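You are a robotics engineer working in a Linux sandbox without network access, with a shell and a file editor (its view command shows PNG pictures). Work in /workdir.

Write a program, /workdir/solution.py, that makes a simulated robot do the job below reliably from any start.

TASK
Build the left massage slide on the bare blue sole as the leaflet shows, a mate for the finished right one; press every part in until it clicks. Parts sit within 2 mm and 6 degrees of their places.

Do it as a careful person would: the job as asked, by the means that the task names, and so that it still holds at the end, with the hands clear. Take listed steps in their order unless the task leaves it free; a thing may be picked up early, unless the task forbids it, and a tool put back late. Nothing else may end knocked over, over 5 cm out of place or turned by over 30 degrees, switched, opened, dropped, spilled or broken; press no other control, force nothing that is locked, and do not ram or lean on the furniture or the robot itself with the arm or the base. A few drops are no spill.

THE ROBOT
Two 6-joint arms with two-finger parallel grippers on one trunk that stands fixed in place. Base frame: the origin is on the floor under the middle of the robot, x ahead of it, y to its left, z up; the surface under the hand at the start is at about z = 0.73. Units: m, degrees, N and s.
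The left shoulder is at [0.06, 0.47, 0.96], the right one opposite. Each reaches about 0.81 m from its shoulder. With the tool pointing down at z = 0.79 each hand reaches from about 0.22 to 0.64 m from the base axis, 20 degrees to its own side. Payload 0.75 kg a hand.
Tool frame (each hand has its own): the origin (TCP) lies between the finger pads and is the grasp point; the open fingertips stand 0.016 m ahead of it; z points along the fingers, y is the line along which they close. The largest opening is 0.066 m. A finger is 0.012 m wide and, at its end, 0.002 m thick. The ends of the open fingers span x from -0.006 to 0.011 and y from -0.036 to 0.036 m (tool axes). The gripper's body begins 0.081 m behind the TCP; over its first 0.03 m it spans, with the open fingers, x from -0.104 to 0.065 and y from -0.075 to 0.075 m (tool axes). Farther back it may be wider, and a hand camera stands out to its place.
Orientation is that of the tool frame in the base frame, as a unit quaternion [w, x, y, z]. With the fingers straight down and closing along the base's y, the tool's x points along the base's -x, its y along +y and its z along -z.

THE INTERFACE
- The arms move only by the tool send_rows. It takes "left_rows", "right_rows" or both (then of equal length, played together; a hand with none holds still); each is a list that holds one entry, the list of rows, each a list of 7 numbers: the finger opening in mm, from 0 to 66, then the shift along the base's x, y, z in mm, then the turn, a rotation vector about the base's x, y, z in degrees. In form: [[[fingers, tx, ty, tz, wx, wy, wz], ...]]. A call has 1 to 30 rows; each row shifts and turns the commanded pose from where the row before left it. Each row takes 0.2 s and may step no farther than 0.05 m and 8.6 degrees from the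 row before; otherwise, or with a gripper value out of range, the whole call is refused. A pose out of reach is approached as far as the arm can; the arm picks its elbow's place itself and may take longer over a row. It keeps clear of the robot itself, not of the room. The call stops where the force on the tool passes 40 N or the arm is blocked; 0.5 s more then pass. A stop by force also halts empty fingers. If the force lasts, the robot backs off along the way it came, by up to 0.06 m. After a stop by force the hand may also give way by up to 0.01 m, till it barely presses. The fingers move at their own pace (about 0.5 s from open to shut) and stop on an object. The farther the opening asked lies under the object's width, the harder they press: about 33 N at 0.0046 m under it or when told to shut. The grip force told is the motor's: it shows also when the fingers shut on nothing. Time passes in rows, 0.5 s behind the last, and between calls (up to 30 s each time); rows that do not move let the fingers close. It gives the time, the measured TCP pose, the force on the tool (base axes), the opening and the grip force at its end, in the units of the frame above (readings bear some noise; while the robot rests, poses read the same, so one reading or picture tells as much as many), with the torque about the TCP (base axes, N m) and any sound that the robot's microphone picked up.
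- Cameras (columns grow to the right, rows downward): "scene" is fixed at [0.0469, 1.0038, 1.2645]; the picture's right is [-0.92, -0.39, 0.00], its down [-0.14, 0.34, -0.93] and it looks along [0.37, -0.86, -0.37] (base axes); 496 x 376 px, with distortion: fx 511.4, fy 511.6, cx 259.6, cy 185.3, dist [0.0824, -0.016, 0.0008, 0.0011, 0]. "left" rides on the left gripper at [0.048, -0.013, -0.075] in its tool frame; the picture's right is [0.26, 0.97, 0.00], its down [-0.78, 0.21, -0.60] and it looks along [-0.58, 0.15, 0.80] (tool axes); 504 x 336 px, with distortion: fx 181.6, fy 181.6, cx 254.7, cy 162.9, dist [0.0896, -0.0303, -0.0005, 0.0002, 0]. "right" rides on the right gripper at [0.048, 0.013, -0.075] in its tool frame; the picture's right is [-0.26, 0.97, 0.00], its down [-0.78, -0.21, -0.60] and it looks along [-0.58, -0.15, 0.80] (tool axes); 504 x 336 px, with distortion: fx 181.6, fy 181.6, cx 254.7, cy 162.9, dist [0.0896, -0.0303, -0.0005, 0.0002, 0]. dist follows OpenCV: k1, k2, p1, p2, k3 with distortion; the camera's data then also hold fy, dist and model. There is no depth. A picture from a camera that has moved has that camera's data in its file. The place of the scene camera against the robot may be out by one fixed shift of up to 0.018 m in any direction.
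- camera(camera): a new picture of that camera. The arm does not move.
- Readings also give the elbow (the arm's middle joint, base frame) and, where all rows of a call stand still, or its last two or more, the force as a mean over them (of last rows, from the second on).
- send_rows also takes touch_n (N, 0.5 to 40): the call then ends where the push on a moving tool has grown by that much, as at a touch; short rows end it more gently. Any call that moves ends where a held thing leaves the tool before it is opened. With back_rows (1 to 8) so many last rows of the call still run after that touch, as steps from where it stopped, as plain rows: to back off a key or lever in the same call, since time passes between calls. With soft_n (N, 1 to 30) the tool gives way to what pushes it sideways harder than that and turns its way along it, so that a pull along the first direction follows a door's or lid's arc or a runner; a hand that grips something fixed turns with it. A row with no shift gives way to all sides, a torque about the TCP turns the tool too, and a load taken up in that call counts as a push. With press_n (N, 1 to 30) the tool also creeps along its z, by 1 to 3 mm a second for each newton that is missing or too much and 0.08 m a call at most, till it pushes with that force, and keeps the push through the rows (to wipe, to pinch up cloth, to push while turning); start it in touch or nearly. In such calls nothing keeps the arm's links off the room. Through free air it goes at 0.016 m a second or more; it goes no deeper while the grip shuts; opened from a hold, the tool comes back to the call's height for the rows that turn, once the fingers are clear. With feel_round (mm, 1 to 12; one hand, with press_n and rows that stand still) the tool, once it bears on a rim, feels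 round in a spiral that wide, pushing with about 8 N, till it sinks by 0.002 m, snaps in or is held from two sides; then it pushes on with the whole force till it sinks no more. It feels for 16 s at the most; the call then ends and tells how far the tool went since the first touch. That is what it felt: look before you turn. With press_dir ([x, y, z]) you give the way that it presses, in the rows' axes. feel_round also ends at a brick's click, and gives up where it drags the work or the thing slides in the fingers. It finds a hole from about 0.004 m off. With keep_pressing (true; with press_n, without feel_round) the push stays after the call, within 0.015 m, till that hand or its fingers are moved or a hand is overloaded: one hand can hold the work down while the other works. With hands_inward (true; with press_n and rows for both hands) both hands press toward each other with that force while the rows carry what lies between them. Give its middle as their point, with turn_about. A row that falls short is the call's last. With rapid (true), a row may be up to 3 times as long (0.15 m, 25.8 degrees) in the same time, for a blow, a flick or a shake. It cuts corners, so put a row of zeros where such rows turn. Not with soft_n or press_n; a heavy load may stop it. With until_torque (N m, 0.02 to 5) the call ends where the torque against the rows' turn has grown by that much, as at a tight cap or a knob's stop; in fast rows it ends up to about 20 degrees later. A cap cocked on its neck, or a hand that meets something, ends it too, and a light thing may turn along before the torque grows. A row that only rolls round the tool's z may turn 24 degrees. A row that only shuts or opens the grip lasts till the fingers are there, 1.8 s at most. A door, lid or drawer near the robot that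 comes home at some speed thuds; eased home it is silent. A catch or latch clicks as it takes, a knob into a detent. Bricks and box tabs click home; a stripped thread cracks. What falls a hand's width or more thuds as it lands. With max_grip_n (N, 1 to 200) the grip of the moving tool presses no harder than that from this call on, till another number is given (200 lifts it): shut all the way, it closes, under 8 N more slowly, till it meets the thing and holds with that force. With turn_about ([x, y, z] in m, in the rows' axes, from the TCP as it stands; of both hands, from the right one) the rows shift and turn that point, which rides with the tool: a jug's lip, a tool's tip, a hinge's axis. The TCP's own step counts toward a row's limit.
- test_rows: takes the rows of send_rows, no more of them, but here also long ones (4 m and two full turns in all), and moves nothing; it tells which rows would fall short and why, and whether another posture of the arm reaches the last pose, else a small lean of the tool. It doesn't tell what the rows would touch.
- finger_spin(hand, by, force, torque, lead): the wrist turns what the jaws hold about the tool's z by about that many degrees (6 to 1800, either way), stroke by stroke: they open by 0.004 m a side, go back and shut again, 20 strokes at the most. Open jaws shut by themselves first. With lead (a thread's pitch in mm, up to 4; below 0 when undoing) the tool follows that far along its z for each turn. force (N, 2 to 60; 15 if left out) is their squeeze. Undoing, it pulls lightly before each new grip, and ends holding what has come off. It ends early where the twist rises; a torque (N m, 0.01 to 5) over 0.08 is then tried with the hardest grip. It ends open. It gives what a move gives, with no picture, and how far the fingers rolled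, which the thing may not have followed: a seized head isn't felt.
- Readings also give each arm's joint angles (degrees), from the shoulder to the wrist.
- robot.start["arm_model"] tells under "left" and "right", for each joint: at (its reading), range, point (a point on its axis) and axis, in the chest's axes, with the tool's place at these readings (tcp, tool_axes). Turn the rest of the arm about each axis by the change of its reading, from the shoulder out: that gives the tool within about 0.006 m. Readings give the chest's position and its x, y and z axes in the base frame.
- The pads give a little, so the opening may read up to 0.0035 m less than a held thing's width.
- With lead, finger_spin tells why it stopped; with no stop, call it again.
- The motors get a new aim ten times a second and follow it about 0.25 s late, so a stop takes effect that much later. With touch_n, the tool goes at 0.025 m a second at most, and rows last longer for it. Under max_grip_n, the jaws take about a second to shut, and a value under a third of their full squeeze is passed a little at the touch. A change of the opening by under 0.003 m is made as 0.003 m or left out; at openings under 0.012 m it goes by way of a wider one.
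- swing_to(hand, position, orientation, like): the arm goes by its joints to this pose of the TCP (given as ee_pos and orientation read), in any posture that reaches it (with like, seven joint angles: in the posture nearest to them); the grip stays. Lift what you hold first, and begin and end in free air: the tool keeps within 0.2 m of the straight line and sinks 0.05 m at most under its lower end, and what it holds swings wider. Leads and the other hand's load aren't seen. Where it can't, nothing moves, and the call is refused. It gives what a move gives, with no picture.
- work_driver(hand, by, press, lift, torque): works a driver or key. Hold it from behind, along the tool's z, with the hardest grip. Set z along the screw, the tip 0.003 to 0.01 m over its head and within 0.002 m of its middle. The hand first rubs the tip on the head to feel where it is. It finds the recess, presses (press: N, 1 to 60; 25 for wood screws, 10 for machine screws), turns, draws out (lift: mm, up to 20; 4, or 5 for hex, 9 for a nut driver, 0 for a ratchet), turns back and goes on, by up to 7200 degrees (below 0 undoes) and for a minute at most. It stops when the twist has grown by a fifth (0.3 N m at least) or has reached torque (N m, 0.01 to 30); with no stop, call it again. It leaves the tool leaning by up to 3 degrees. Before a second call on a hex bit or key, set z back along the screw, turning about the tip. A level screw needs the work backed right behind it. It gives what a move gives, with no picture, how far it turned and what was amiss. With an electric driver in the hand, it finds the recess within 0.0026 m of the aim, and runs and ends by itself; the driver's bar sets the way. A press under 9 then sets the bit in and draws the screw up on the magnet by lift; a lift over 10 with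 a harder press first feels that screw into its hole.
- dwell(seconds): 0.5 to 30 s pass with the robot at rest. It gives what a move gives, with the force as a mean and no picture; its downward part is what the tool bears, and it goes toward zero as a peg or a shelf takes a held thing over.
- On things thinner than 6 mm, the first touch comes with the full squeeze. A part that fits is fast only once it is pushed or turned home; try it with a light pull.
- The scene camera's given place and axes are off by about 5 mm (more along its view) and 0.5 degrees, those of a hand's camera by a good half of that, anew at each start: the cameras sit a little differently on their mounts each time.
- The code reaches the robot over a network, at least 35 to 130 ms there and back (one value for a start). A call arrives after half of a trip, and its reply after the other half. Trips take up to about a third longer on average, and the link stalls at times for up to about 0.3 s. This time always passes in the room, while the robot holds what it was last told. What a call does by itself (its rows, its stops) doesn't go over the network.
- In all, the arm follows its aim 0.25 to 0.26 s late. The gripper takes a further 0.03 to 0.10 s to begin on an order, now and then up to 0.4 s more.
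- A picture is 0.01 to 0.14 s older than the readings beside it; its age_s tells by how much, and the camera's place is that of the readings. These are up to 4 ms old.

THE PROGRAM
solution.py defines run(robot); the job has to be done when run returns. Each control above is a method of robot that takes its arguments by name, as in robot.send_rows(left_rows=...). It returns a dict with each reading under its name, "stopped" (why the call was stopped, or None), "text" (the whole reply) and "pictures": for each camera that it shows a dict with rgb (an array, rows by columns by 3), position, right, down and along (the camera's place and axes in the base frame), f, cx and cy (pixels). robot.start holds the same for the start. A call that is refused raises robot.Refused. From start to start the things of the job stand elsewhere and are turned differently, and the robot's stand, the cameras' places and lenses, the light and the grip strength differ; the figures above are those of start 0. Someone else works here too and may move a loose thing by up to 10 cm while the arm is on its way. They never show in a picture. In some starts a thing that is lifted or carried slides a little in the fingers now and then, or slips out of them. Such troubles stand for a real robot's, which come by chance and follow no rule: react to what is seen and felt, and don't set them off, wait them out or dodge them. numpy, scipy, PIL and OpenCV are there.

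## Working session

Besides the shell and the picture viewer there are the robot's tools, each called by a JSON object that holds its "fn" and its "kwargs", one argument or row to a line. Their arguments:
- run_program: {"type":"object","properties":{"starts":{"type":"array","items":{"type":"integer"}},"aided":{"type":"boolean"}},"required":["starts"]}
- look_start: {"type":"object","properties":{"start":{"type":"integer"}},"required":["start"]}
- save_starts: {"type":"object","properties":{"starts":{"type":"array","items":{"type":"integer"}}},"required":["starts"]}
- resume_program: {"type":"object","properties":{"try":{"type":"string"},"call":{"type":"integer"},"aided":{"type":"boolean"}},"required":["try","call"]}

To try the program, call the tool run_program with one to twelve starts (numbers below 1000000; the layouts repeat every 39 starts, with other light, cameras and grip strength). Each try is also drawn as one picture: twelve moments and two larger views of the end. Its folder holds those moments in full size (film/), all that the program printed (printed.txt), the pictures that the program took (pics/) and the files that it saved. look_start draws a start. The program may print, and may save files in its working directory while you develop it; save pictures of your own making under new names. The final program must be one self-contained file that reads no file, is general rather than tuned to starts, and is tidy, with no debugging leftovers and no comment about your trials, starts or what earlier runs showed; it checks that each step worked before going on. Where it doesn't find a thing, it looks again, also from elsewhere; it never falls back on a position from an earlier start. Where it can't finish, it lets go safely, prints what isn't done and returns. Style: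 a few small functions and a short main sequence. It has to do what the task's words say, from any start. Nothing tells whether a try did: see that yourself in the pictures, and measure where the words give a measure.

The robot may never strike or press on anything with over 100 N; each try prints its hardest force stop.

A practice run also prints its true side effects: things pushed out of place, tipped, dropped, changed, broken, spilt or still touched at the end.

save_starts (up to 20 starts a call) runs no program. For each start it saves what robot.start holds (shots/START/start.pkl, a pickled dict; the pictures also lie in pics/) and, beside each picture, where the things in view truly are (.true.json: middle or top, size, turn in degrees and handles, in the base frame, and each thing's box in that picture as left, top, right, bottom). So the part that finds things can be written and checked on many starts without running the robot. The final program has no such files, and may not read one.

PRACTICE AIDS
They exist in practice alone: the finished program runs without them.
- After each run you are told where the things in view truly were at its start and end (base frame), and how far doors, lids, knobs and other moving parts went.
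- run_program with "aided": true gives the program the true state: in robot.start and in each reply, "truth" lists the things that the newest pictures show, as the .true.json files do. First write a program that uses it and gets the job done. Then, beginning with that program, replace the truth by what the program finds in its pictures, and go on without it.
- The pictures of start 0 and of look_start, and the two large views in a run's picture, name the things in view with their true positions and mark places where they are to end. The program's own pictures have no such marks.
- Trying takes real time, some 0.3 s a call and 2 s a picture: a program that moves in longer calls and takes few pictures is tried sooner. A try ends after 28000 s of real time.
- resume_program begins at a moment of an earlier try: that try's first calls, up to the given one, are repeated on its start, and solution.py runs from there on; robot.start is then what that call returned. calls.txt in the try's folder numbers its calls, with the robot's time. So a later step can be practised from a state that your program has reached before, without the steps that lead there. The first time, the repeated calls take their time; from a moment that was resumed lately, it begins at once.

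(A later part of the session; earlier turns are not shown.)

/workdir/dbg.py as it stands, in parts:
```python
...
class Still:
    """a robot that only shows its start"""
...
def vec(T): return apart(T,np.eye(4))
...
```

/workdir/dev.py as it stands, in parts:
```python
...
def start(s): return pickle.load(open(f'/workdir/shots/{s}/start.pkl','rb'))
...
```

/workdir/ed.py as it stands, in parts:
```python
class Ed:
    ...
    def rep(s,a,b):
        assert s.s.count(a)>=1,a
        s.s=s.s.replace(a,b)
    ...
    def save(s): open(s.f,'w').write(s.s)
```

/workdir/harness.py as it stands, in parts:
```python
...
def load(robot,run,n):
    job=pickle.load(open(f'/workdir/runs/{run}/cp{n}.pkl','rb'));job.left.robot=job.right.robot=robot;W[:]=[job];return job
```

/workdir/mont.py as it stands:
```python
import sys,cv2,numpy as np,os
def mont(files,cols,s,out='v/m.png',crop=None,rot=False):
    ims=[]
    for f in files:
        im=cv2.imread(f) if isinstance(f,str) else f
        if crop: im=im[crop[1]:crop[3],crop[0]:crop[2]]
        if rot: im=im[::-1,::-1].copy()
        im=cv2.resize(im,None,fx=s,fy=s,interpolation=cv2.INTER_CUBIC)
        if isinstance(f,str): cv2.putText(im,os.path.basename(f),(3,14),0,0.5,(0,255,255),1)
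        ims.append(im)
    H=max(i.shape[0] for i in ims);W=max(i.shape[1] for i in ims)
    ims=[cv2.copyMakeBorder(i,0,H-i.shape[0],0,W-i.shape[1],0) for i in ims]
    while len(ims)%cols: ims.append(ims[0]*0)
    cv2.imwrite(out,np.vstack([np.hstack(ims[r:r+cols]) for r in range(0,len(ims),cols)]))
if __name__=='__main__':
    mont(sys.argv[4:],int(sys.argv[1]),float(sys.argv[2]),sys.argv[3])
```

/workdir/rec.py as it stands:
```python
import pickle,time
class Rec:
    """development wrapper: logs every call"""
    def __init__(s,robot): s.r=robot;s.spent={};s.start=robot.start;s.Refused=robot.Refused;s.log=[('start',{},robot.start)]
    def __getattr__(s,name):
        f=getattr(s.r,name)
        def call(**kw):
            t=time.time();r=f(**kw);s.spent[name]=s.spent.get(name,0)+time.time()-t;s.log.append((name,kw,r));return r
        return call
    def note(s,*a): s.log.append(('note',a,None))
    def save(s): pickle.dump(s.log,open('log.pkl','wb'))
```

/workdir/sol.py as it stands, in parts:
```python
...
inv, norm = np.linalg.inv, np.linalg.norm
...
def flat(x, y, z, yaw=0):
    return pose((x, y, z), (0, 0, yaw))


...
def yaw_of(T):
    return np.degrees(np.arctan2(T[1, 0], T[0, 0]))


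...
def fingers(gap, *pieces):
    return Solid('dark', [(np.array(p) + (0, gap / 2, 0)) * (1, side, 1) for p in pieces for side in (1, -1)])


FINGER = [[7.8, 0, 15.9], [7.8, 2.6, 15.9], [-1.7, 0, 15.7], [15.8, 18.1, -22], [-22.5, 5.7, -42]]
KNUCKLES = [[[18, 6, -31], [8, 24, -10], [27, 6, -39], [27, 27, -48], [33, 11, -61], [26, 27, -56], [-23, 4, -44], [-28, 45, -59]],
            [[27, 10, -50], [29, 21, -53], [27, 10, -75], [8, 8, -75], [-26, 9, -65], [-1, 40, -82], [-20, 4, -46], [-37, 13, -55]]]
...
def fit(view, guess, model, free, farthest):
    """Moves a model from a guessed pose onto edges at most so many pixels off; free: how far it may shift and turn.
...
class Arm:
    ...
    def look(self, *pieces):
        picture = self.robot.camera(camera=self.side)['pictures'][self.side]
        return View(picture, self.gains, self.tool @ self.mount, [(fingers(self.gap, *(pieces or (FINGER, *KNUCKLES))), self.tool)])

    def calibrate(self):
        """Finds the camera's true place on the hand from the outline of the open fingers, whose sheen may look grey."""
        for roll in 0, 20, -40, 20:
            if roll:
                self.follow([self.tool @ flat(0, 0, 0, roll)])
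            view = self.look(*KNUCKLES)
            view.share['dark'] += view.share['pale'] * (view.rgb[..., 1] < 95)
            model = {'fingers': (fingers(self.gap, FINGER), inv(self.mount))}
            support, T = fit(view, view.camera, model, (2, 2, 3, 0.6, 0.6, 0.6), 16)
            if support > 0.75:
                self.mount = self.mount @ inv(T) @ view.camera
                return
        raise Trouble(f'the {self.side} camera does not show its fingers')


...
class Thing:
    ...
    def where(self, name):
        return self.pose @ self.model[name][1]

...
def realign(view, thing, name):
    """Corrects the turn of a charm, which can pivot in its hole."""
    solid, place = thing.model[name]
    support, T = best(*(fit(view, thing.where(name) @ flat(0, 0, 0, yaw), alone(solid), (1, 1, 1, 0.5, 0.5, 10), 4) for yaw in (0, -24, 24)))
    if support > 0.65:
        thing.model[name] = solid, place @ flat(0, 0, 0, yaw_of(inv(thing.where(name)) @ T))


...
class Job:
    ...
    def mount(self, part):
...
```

```bash
cd /workdir && cat harness.py && cat tab.py && cat c1.py && ls
```

```text
"""development only: logs, debug pictures and check points round sol.py"""
import sys,pickle,os,time,traceback,glob
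sys.path.insert(0,'/workdir')
from dbg import *
from rec import Rec
import sol
LOG=[];N=[0];W=[];T0=time.time()
def log(*a): LOG.append(' '.join(map(str,a)))
def r1(x): return ' '.join(f'{v:.1f}' for v in np.ravel(x))
def wrap(obj,name,after=None,before=None):
    f=getattr(obj,name)
    def g(*a,**k):
        if before: before(*a,**k)
        r=f(*a,**k)
        if after: after(r,*a,**k)
        return r
    setattr(obj,name,g)
def sup(d): return np.mean(d['seen']&(abs(d['r'])<1))
def shot(tag,Ts):
    if not sol.DEBUG: return ''
    N[0]+=1;v=sol.DEBUG[-1]['view'];al=[d for d in sol.DEBUG if d['view'] is v]
    ds=[d for d in al if any(d['T'] is T or np.allclose(d['T'],T) for T in Ts)][-1:] or [max(al,key=sup)]
    ds=[d for d in al if d.get('held')]+ds
    cv2.imwrite(f'd{N[0]:03d}_{tag}.jpg'.replace(' ','').replace(',','_'),draw(ds),[1,85])
    out=' '.join(f"[{sup(d):.2f} n{len(d['r'])}]" for d in ds);sol.DEBUG.clear();return f'd{N[0]} {out}'
def rel(arm):
    if arm.part and W: return vec(inv(W[0].sole.pose@arm.part.seat)@arm.tool@arm.held)
def flush(): open('log.txt','w').write('\n'.join(LOG)+'\n')
def install(robot):
    f=sol.observe
    def observe(arm,thing,*a,**k):
        try: return f(arm,thing,*a,**k)
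        finally: log('  see',thing.name,r1(xyzyaw(thing.pose)),shot(thing.name,[thing.pose]),*(['rel',r1(rel(arm)),'| slip',r1(vec(inv(arm.g0)@arm.held))] if arm.part else []))
    sol.observe=observe
    def tracked(r,arm,view):
        ds=[d for d in sol.DEBUG if d['view'] is view]
        if ds:
            slid=arm.gripped is not arm.g1;arm.g1=arm.gripped
            (max(ds,key=sup) if slid else ds[0])['held']=True
            if slid: log('  SLID',[round(sup(d),2) for d in ds])
    wrap(sol,'track',tracked)
    wrap(sol,'realign',lambda r,v,t,n:log('  turn',n,r1(yaw_of(t.model[n][1]))))
    def taken(r,arm,*a): arm.g0=arm.g1=arm.gripped
    wrap(sol,'take',taken)
    wrap(sol,'match',lambda r,v,t:log('  match',t.name,round(r[0],2),r1(xyzyaw(r[1])),shot('match'+t.name,[r[1]])))
    def state(arm):
        x=[l for l in arm.reply['text'].split('\n') if not l.startswith(('left_','right_','chest','time','left joints allow','right joints allow'))]
        e=rel(arm);return (r1(e[:3]) if e is not None else 'tcp '+r1(arm.tool[:3,3]))+f' F{arm.force[2]:.0f} '+' '.join(x)[:200]
    def nudge(r,arm,*a,**k):
        if LOG[-1].startswith('    nudge'): LOG[-1]+='| '+state(arm)
        else: log('    nudge',state(arm))
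    wrap(Arm,'nudge',nudge)
    def push(r,arm,f,*a,**k):
        if LOG[-1].startswith('    push'): LOG[-1]+=f'| {f[2]:.0f}: '+state(arm)
        else: log(f'    push {f[2]:.0f}:',state(arm))
    wrap(Arm,'push',push)
    def follow(r,arm,t,*a,**k):
        s=state(arm);e=apart(arm.tool,t[-1])
        if norm(e[:3])>14 or norm(e[3:])>4 or arm.force[2]>7.5 or not s.endswith(' '): log('    follow err',r1(e),s,'q',r1(arm.q))
    wrap(Arm,'follow',follow)
    wrap(Arm,'travel',lambda r,arm,t,*a:follow(r,arm,[t]))
    wrap(Arm,'read',lambda r,arm,x:x.get('stopped') and log('    STOPPED',x['stopped'],'|',state(arm),'gap',round(arm.gap,1)))
    wrap(Arm,'calibrate',lambda r,arm:log('  calibrate',arm.side,r1(vec(arm.mount))))
    wrap(Arm,'grip',lambda r,arm,o,**k:log('    grip',round(o),'gap',round(arm.gap,1),state(arm)))
    wrap(sol,'plan',lambda r,arm,part,places,*a,**k:log('plan',part.name,'w',r[0].width,'tilt',round(np.degrees(np.arcsin(norm(r[1][:2,2])))),'q',r1(arm.posture(places[0]@r[1]))))
    wrap(sol,'stand_up',before=lambda *a:log('STAND UP'))
    wrap(sol,'set_down',before=lambda arm,T:log('  set down',r1(xyzyaw(T)),'q',r1(arm.posture(T@inv(arm.held)))))
    def checkpoint(action,*a):
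        job=action.__self__;W[:]=[job];n=sum(e[0] not in('start','note') for e in robot.log)
        job.left.robot=job.right.robot=None;pickle.dump(job,open(f'cp{n}.pkl','wb'));job.left.robot=job.right.robot=robot
        log('==',action.__name__,getattr(a[0],'name','') if a else '','after call',n,'real',round(time.time()-T0));flush()
    wrap(sol,'persist',before=checkpoint)
def runner(main=None):
    def run(robot):
        robot=Rec(robot);install(robot)
        sol.print=lambda *a:(log(*a),a[0]=='DONE' or print(*a))
        try: (main or sol.run)(robot)
        except Exception as e: log(traceback.format_exc());print('FAILED',repr(e))
        finally: print('done',sum(l.startswith('DONE') for l in LOG),'slid',sum('SLID' in l for l in LOG),'real',round(time.time()-T0));robot.save();flush()
    return run
def load(robot,run,n):
    job=pickle.load(open(f'/workdir/runs/{run}/cp{n}.pkl','rb'));job.left.robot=job.right.robot=robot;W[:]=[job];return job
import sys,re,glob
import numpy as np
def parts(f):
    cur=None
    for l in open(f):
        if l.startswith('plan'):
            m=re.match(r'plan (.*) w (\d+) tilt (\d+) q (.*)',l)
            if cur and cur['tries']: yield cur
            cur=dict(name=m[1],w=int(m[2]),tilt=int(m[3]),q=m[4],tries=0,nudges=0,slip=[],sup=[],sole=[],F=None,z=None,done='')
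        elif cur:
            if '| slip' in l:
                cur['slip'].append([float(x) for x in l.split('| slip')[1].split()[:6]]);s=re.findall(r'\[(\S+) n',l)
                if len(s)>1: cur['sup'].append(float(s[0]));cur['sole'].append(float(s[-1]))
            elif l.startswith('    nudge') and 'tcp' not in l: cur['tries']+=1;cur['nudges']+=l.count('|')+1
            elif 'snap' in l:
                m=re.search(r'(\S+) (\S+) (\S+) F(\d+) heard',l);cur['F']=m and m[4];cur['z']=m and m.groups()[:3]
            elif l.startswith(('DONE','NOCLICK')): cur['done']=l.split()[0][0]+l.split()[-1]
    if cur and cur['tries']: yield cur
if __name__=='__main__':
  for f in sorted(glob.glob(f'runs/{sys.argv[1]}*/log.txt')):
    print(f)
    for p in parts(f):
        s=np.array(p['slip'])
        if len(sys.argv)>2 or p['tries']>1 or abs(s[:,:3]).max()>1.3 or abs(s[:,3:]).max()>1.2 or min(p['sup']+[1])<.6 or p['w']>50:
            print('  ',p['name'][:20],p['w'],p['tilt'],'tries',p['tries'],p['nudges'],'sup',p['sup'][:3],'slip',s[0].tolist(),s[2].tolist(),p['z'],p['F'],p['done'])
from dbg import *
import glob
for f in sorted(glob.glob('shots/*/start.pkl'))[:60]:
    st=pickle.load(open(f,'rb'));out=[]
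    for side in 'left','right':
        a=Arm(Still(st),side);s=a.calibrate();out.append((round(s,2),np.round(a.gains,2).tolist()))
    print(f.split('/')[1],out)
__pycache__
a.txt
an11.py
an16.py
an16b.py
an17.py
an18.py
an19.py
an7.py
an8.py
an9.py
arm.py
b.txt
ba.py
board1.pkl
board1.py
board2.pkl
board2.py
c1.py
c2.py
c3.py
cases
chk1.py
collect.py
cs.py
dbg.py
dev.py
e1.py
e2.py
e3.py
e4.py
e5.py
ed.py
fing.py
fing2.py
harness.py
lay.py
models0.py
mont.py
p1.py
p10.py
p11.py
p2.py
p3.py
p4.py
p5.py
p6.py
p7.py
p8.py
p9.py
ph.py
pics
rec.py
runs
shapes.py
shots
sol.py
sol_v1.py
sol_v2.py
sol_v3.py
sole1.pkl
sole1.py
sole2.pkl
sole2.py
solenorm.py
solution.py
start0
strap1.pkl
strap1.py
strap2.py
t1.py
t2.py
t3.py
t4.py
tab.py
v
views8.pkl
vis.py
z1.py
z2.py
z3.py
z4.py
z5.py
z6.py
z7.py
z8.py
zoom.py
```

```bash
cd /workdir && cat dbg.py && cat > c4.py <<'E'
from dbg import *
import glob, sol
res=[]
for f in sorted(glob.glob('shots/*/start.pkl')):
    st=pickle.load(open(f,'rb'));out=[]
    for side in 'left','right':
        a=Arm(Still(st),side);m0=a.mount.copy()
        view=a.look(*KNUCKLES)
        view.share['dark'] += view.share['pale'] * (view.rgb[..., 1] < 95)
        model = {'fingers': (fingers(a.gap, FINGER), inv(a.mount))}
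        s,T=sol.fit(view, view.camera, model, (2, 2, 3, 0.6, 0.6, 0.6), 16)
        out.append((round(s,2),np.round(vec(inv(T)@view.camera),1).tolist()));res.append(s)
    print(f.split('/')[1],out)
print(np.sort(res)[:8])
E
python c4.py
```

```text
from sol import *
import sol,pickle
from mont import mont
np.set_printoptions(precision=2,suppress=True,linewidth=170)
def draw(ds,s=2,crop=None,gamma=0.8,view=None,hid=False):
    if isinstance(ds,dict): ds=[ds]
    view=view or ds[0]['view']
    im=(255*np.clip(view.rgb[...,::-1]/255,0,1)**gamma).astype(np.uint8)
    if hid: im[view.hidden>0,0]=120
    im=cv2.resize(im,None,fx=s,fy=s,interpolation=cv2.INTER_CUBIC)
    for d in ds:
        uv=view.pixels(carry(d['T'],d['points']))
        for u,ok,r in zip(uv,d['seen'],d['r']):
            c=(0,255,0) if ok and abs(r)<1 else (0,255,255) if ok else (0,0,255)
            x,y=np.round((u+.5)*s-.5).astype(int)
            if 0<=y<im.shape[0] and 0<=x<im.shape[1]: im[y:y+1+(s>2),x:x+1+(s>2)]=c
    if crop: im=im[crop[1]*s:crop[3]*s,crop[0]*s:crop[2]*s]
    return im
class Still:
    """a robot that only shows its start"""
    def __init__(s,st): s.start=st
    def camera(s,camera): return s.start
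def vec(T): return apart(T,np.eye(4))
def xyzyaw(T): return np.r_[T[:3,3],yaw_of(T),np.degrees(T[:2,2])]
def scatter(x,y,c=None,title='',size=220):
    im=np.full((size,size,3),255,np.uint8);x=np.array(x,float);y=np.array(y,float)
    mx,my=abs(x).max()*1.05+1e-9,abs(y).max()*1.05+1e-9
    cv2.line(im,(size//2,0),(size//2,size),(200,200,200));cv2.line(im,(0,size//2),(size,size//2),(200,200,200))
    pal=[(200,0,0),(0,150,0),(0,0,220),(0,0,0),(200,0,200),(0,160,200)]
    for i in range(len(x)): cv2.circle(im,(int(size/2*(1+x[i]/mx)),int(size/2*(1-y[i]/my))),1,pal[int(c[i])%6 if c is not None else 0],-1)
    cv2.putText(im,f'{title} {mx:.2f} {my:.2f}',(2,12),0,.42,(0,0,0));cv2.rectangle(im,(0,0),(size-1,size-1),(0,0,0))
    return im
0 [(np.float64(0.92), [-0.0, 2.8, -1.3, -0.2, 0.0, -0.1]), (np.float64(0.96), [-1.1, 1.1, 4.0, -0.3, -0.1, -0.1])]
1 [(np.float64(0.93), [0.8, -2.6, -2.4, 0.2, 0.1, 0.0]), (np.float64(0.97), [-0.5, 1.4, 0.1, -0.1, -0.2, 0.0])]
10 [(np.float64(0.95), [0.3, -0.1, 1.0, -0.1, 0.0, -0.0]), (np.float64(0.87), [-2.3, 0.1, -5.2, 0.0, -0.3, -0.0])]
11 [(np.float64(0.93), [1.2, -4.4, 0.1, -0.1, 0.3, 0.5]), (np.float64(0.97), [0.6, 0.7, 6.7, -0.1, 0.1, 0.2])]
12 [(np.float64(0.94), [-0.2, -1.0, -2.6, -0.1, 0.3, -0.2]), (np.float64(0.95), [1.8, -1.3, 1.3, -0.2, 0.0, -0.2])]
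13 [(np.float64(0.92), [2.8, -1.2, -0.1, -0.0, 0.3, -0.1]), (np.float64(0.84), [-1.4, 3.5, -6.3, -0.1, 0.3, -0.1])]
14 [(np.float64(0.93), [-0.8, 1.6, -1.1, -0.3, 0.2, -0.1]), (np.float64(0.94), [0.3, -1.1, 1.8, -0.1, -0.1, -0.1])]
15 [(np.float64(0.81), [2.5, 3.5, -6.4, -0.1, 0.1, -0.1]), (np.float64(0.98), [0.9, -0.9, 0.6, 0.2, -0.1, -0.0])]
16 [(np.float64(0.95), [-0.8, 0.7, 0.7, -0.0, 0.1, -0.2]), (np.float64(0.8), [-0.4, 1.0, -8.7, -0.1, -0.2, 0.0])]
17 [(np.float64(0.94), [0.3, 1.1, -1.4, -0.2, 0.1, -0.2]), (np.float64(0.96), [1.6, -1.0, 6.3, -0.1, -0.1, 0.0])]
18 [(np.float64(0.95), [-1.3, -0.4, 2.1, 0.0, 0.3, 0.1]), (np.float64(0.96), [0.6, -2.5, -0.9, 0.1, -0.1, 0.2])]
19 [(np.float64(0.95), [0.5, 0.0, -3.2, -0.2, 0.2, 0.1]), (np.float64(0.98), [-1.5, -0.5, 6.9, -0.4, -0.2, -0.1])]
2 [(np.float64(0.9), [-0.2, -0.1, 7.2, 0.1, -0.1, 0.1]), (np.float64(0.97), [0.7, -0.4, 4.8, 0.1, 0.1, -0.4])]
20 [(np.float64(0.94), [0.8, -0.5, -2.6, -0.2, 0.4, -0.0]), (np.float64(0.95), [-0.5, -0.4, 0.6, -0.0, 0.1, 0.1])]
21 [(np.float64(0.89), [1.6, -1.8, -5.0, -0.0, 0.2, -0.1]), (np.float64(0.97), [-0.9, -0.4, -0.4, -0.1, 0.0, -0.0])]
22 [(np.float64(0.96), [-0.4, -0.5, 1.7, 0.0, 0.0, -0.2]), (np.float64(0.89), [-2.3, -0.1, -3.8, -0.1, -0.2, -0.0])]
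23 [(np.float64(0.92), [1.1, 0.1, -4.8, -0.1, 0.2, 0.1]), (np.float64(0.94), [0.7, -0.7, -5.0, 0.1, 0.1, -0.2])]
24 [(np.float64(0.88), [1.0, 0.2, -4.9, -0.1, 0.3, 0.1]), (np.float64(0.94), [3.3, 2.6, -0.3, -0.1, -0.0, 0.2])]
25 [(np.float64(0.93), [-0.1, 3.0, 1.7, -0.2, 0.5, 0.1]), (np.float64(0.98), [-0.1, -2.6, 1.1, -0.1, 0.1, -0.0])]
26 [(np.float64(0.8), [2.5, -0.7, -7.7, 0.2, 0.2, -0.2]), (np.float64(0.97), [-1.2, 1.5, 3.9, -0.4, -0.2, 0.1])]
27 [(np.float64(0.93), [-0.4, 1.1, -2.3, 0.1, 0.1, -0.3]), (np.float64(0.91), [-2.8, 1.9, -2.0, -0.0, -0.1, 0.1])]
28 [(np.float64(0.93), [-2.0, 1.4, -2.6, -0.1, 0.2, 0.1]), (np.float64(0.95), [2.2, 1.0, -1.0, -0.4, -0.4, 0.1])]
29 [(np.float64(0.88), [-1.8, -0.4, -3.9, -0.1, -0.1, -0.3]), (np.float64(0.96), [1.8, 2.5, 6.0, -0.1, 0.1, 0.2])]
3 [(np.float64(0.93), [2.5, 3.6, 4.8, -0.1, 0.1, 0.4]), (np.float64(0.92), [1.5, 2.1, 4.5, 0.0, 0.1, 0.3])]
30 [(np.float64(0.93), [2.2, 3.0, 3.8, -0.1, 0.3, -0.1]), (np.float64(0.96), [0.7, -0.9, -3.6, -0.2, -0.1, -0.2])]
31 [(np.float64(0.92), [1.7, -0.6, -1.6, -0.3, -0.1, 0.4]), (np.float64(0.98), [0.2, 1.7, 2.0, -0.3, 0.2, 0.4])]
32 [(np.float64(0.87), [0.3, 0.9, -5.8, -0.4, 0.1, 0.1]), (np.float64(0.95), [-0.0, 3.5, 0.2, -0.4, 0.1, 0.1])]
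33 [(np.float64(0.92), [-1.3, -1.4, -2.1, 0.2, -0.0, -0.1]), (np.float64(0.92), [0.4, 3.6, -3.0, -0.3, 0.1, 0.2])]
34 [(np.float64(0.96), [1.9, -1.1, 3.1, 0.1, 0.3, -0.1]), (np.float64(0.96), [0.3, 1.0, -3.7, 0.0, -0.2, 0.0])]
35 [(np.float64(0.91), [-0.5, -0.8, -3.2, 0.0, 0.2, 0.1]), (np.float64(0.98), [-0.3, 2.1, -0.4, -0.3, -0.3, 0.3])]
36 [(np.float64(0.92), [-0.9, -0.8, 2.5, -0.2, 0.1, 0.1]), (np.float64(0.95), [-2.8, 0.3, -0.8, 0.1, 0.1, 0.1])]
37 [(np.float64(0.92), [-0.4, 1.5, 0.5, -0.2, 0.3, -0.1]), (np.float64(0.82), [3.2, -3.5, -7.5, -0.0, 0.1, 0.1])]
38 [(np.float64(0.91), [-1.3, -1.0, 0.8, -0.1, 0.0, 0.2]), (np.float64(0.97), [-1.1, 1.1, 0.5, -0.1, -0.4, 0.0])]
4 [(np.float64(0.97), [0.8, 2.0, 4.1, -0.4, 0.0, -0.3]), (np.float64(0.97), [0.1, -1.9, 4.5, -0.3, -0.1, -0.3])]
5 [(np.float64(0.96), [2.1, 2.3, 0.9, 0.1, 0.2, 0.3]), (np.float64(0.95), [-2.1, -2.4, -2.6, -0.0, -0.3, -0.0])]
6 [(np.float64(0.92), [0.5, 0.0, 2.1, -0.4, 0.2, 0.1]), (np.float64(0.96), [0.8, -2.4, 0.2, 0.1, 0.1, -0.0])]
7 [(np.float64(0.9), [2.7, 0.4, -1.7, -0.3, 0.1, 0.2]), (np.float64(0.96), [-1.7, 2.2, 0.7, -0.2, -0.1, 0.0])]
8 [(np.float64(0.86), [5.1, -1.0, 2.4, -0.0, 0.7, 0.2]), (np.float64(0.96), [2.8, 1.1, 2.0, -0.0, -0.0, 0.2])]
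9 [(np.float64(0.88), [2.7, 0.3, -0.6, -0.1, 0.1, -0.3]), (np.float64(0.97), [-1.8, -2.3, 2.8, -0.1, -0.0, -0.2])]
[0.8  0.8  0.81 0.82 0.84 0.86 0.87 0.87]
```

```bash
cd /workdir && cat ed.py && python - <<'E'
from ed import *
e=Ed()
e.rep("""        thing.model[name] = solid, place @ flat(0, 0, 0, yaw_of(inv(thing.where(name)) @ T))""",
"""        thing.model[name] = solid, place @ flat(0, 0, 0, (yaw_of(inv(thing.where(name)) @ T) + 36) % 72 - 36)""")
e.rep("if support > 0.75:\n                self.mount","if support > 0.7:\n                self.mount")
e.save()
E
grep -n "% 72\|support > 0.7:" sol.py; cp sol.py sol_v4.py
```

```text
class Ed:
    def __init__(s,f='/workdir/sol.py'): s.f=f;s.s=open(f).read()
    def rep(s,a,b):
        assert s.s.count(a)>=1,a
        s.s=s.s.replace(a,b)
    def between(s,a,b,new):
        i=s.s.index(a);j=s.s.index(b,i+1) if b else len(s.s);s.s=s.s[:i]+new+s.s[j:]
    def save(s): open(s.f,'w').write(s.s)
507:            if support > 0.7:
626:        thing.model[name] = solid, place @ flat(0, 0, 0, (yaw_of(inv(thing.where(name)) @ T) + 36) % 72 - 36)
```

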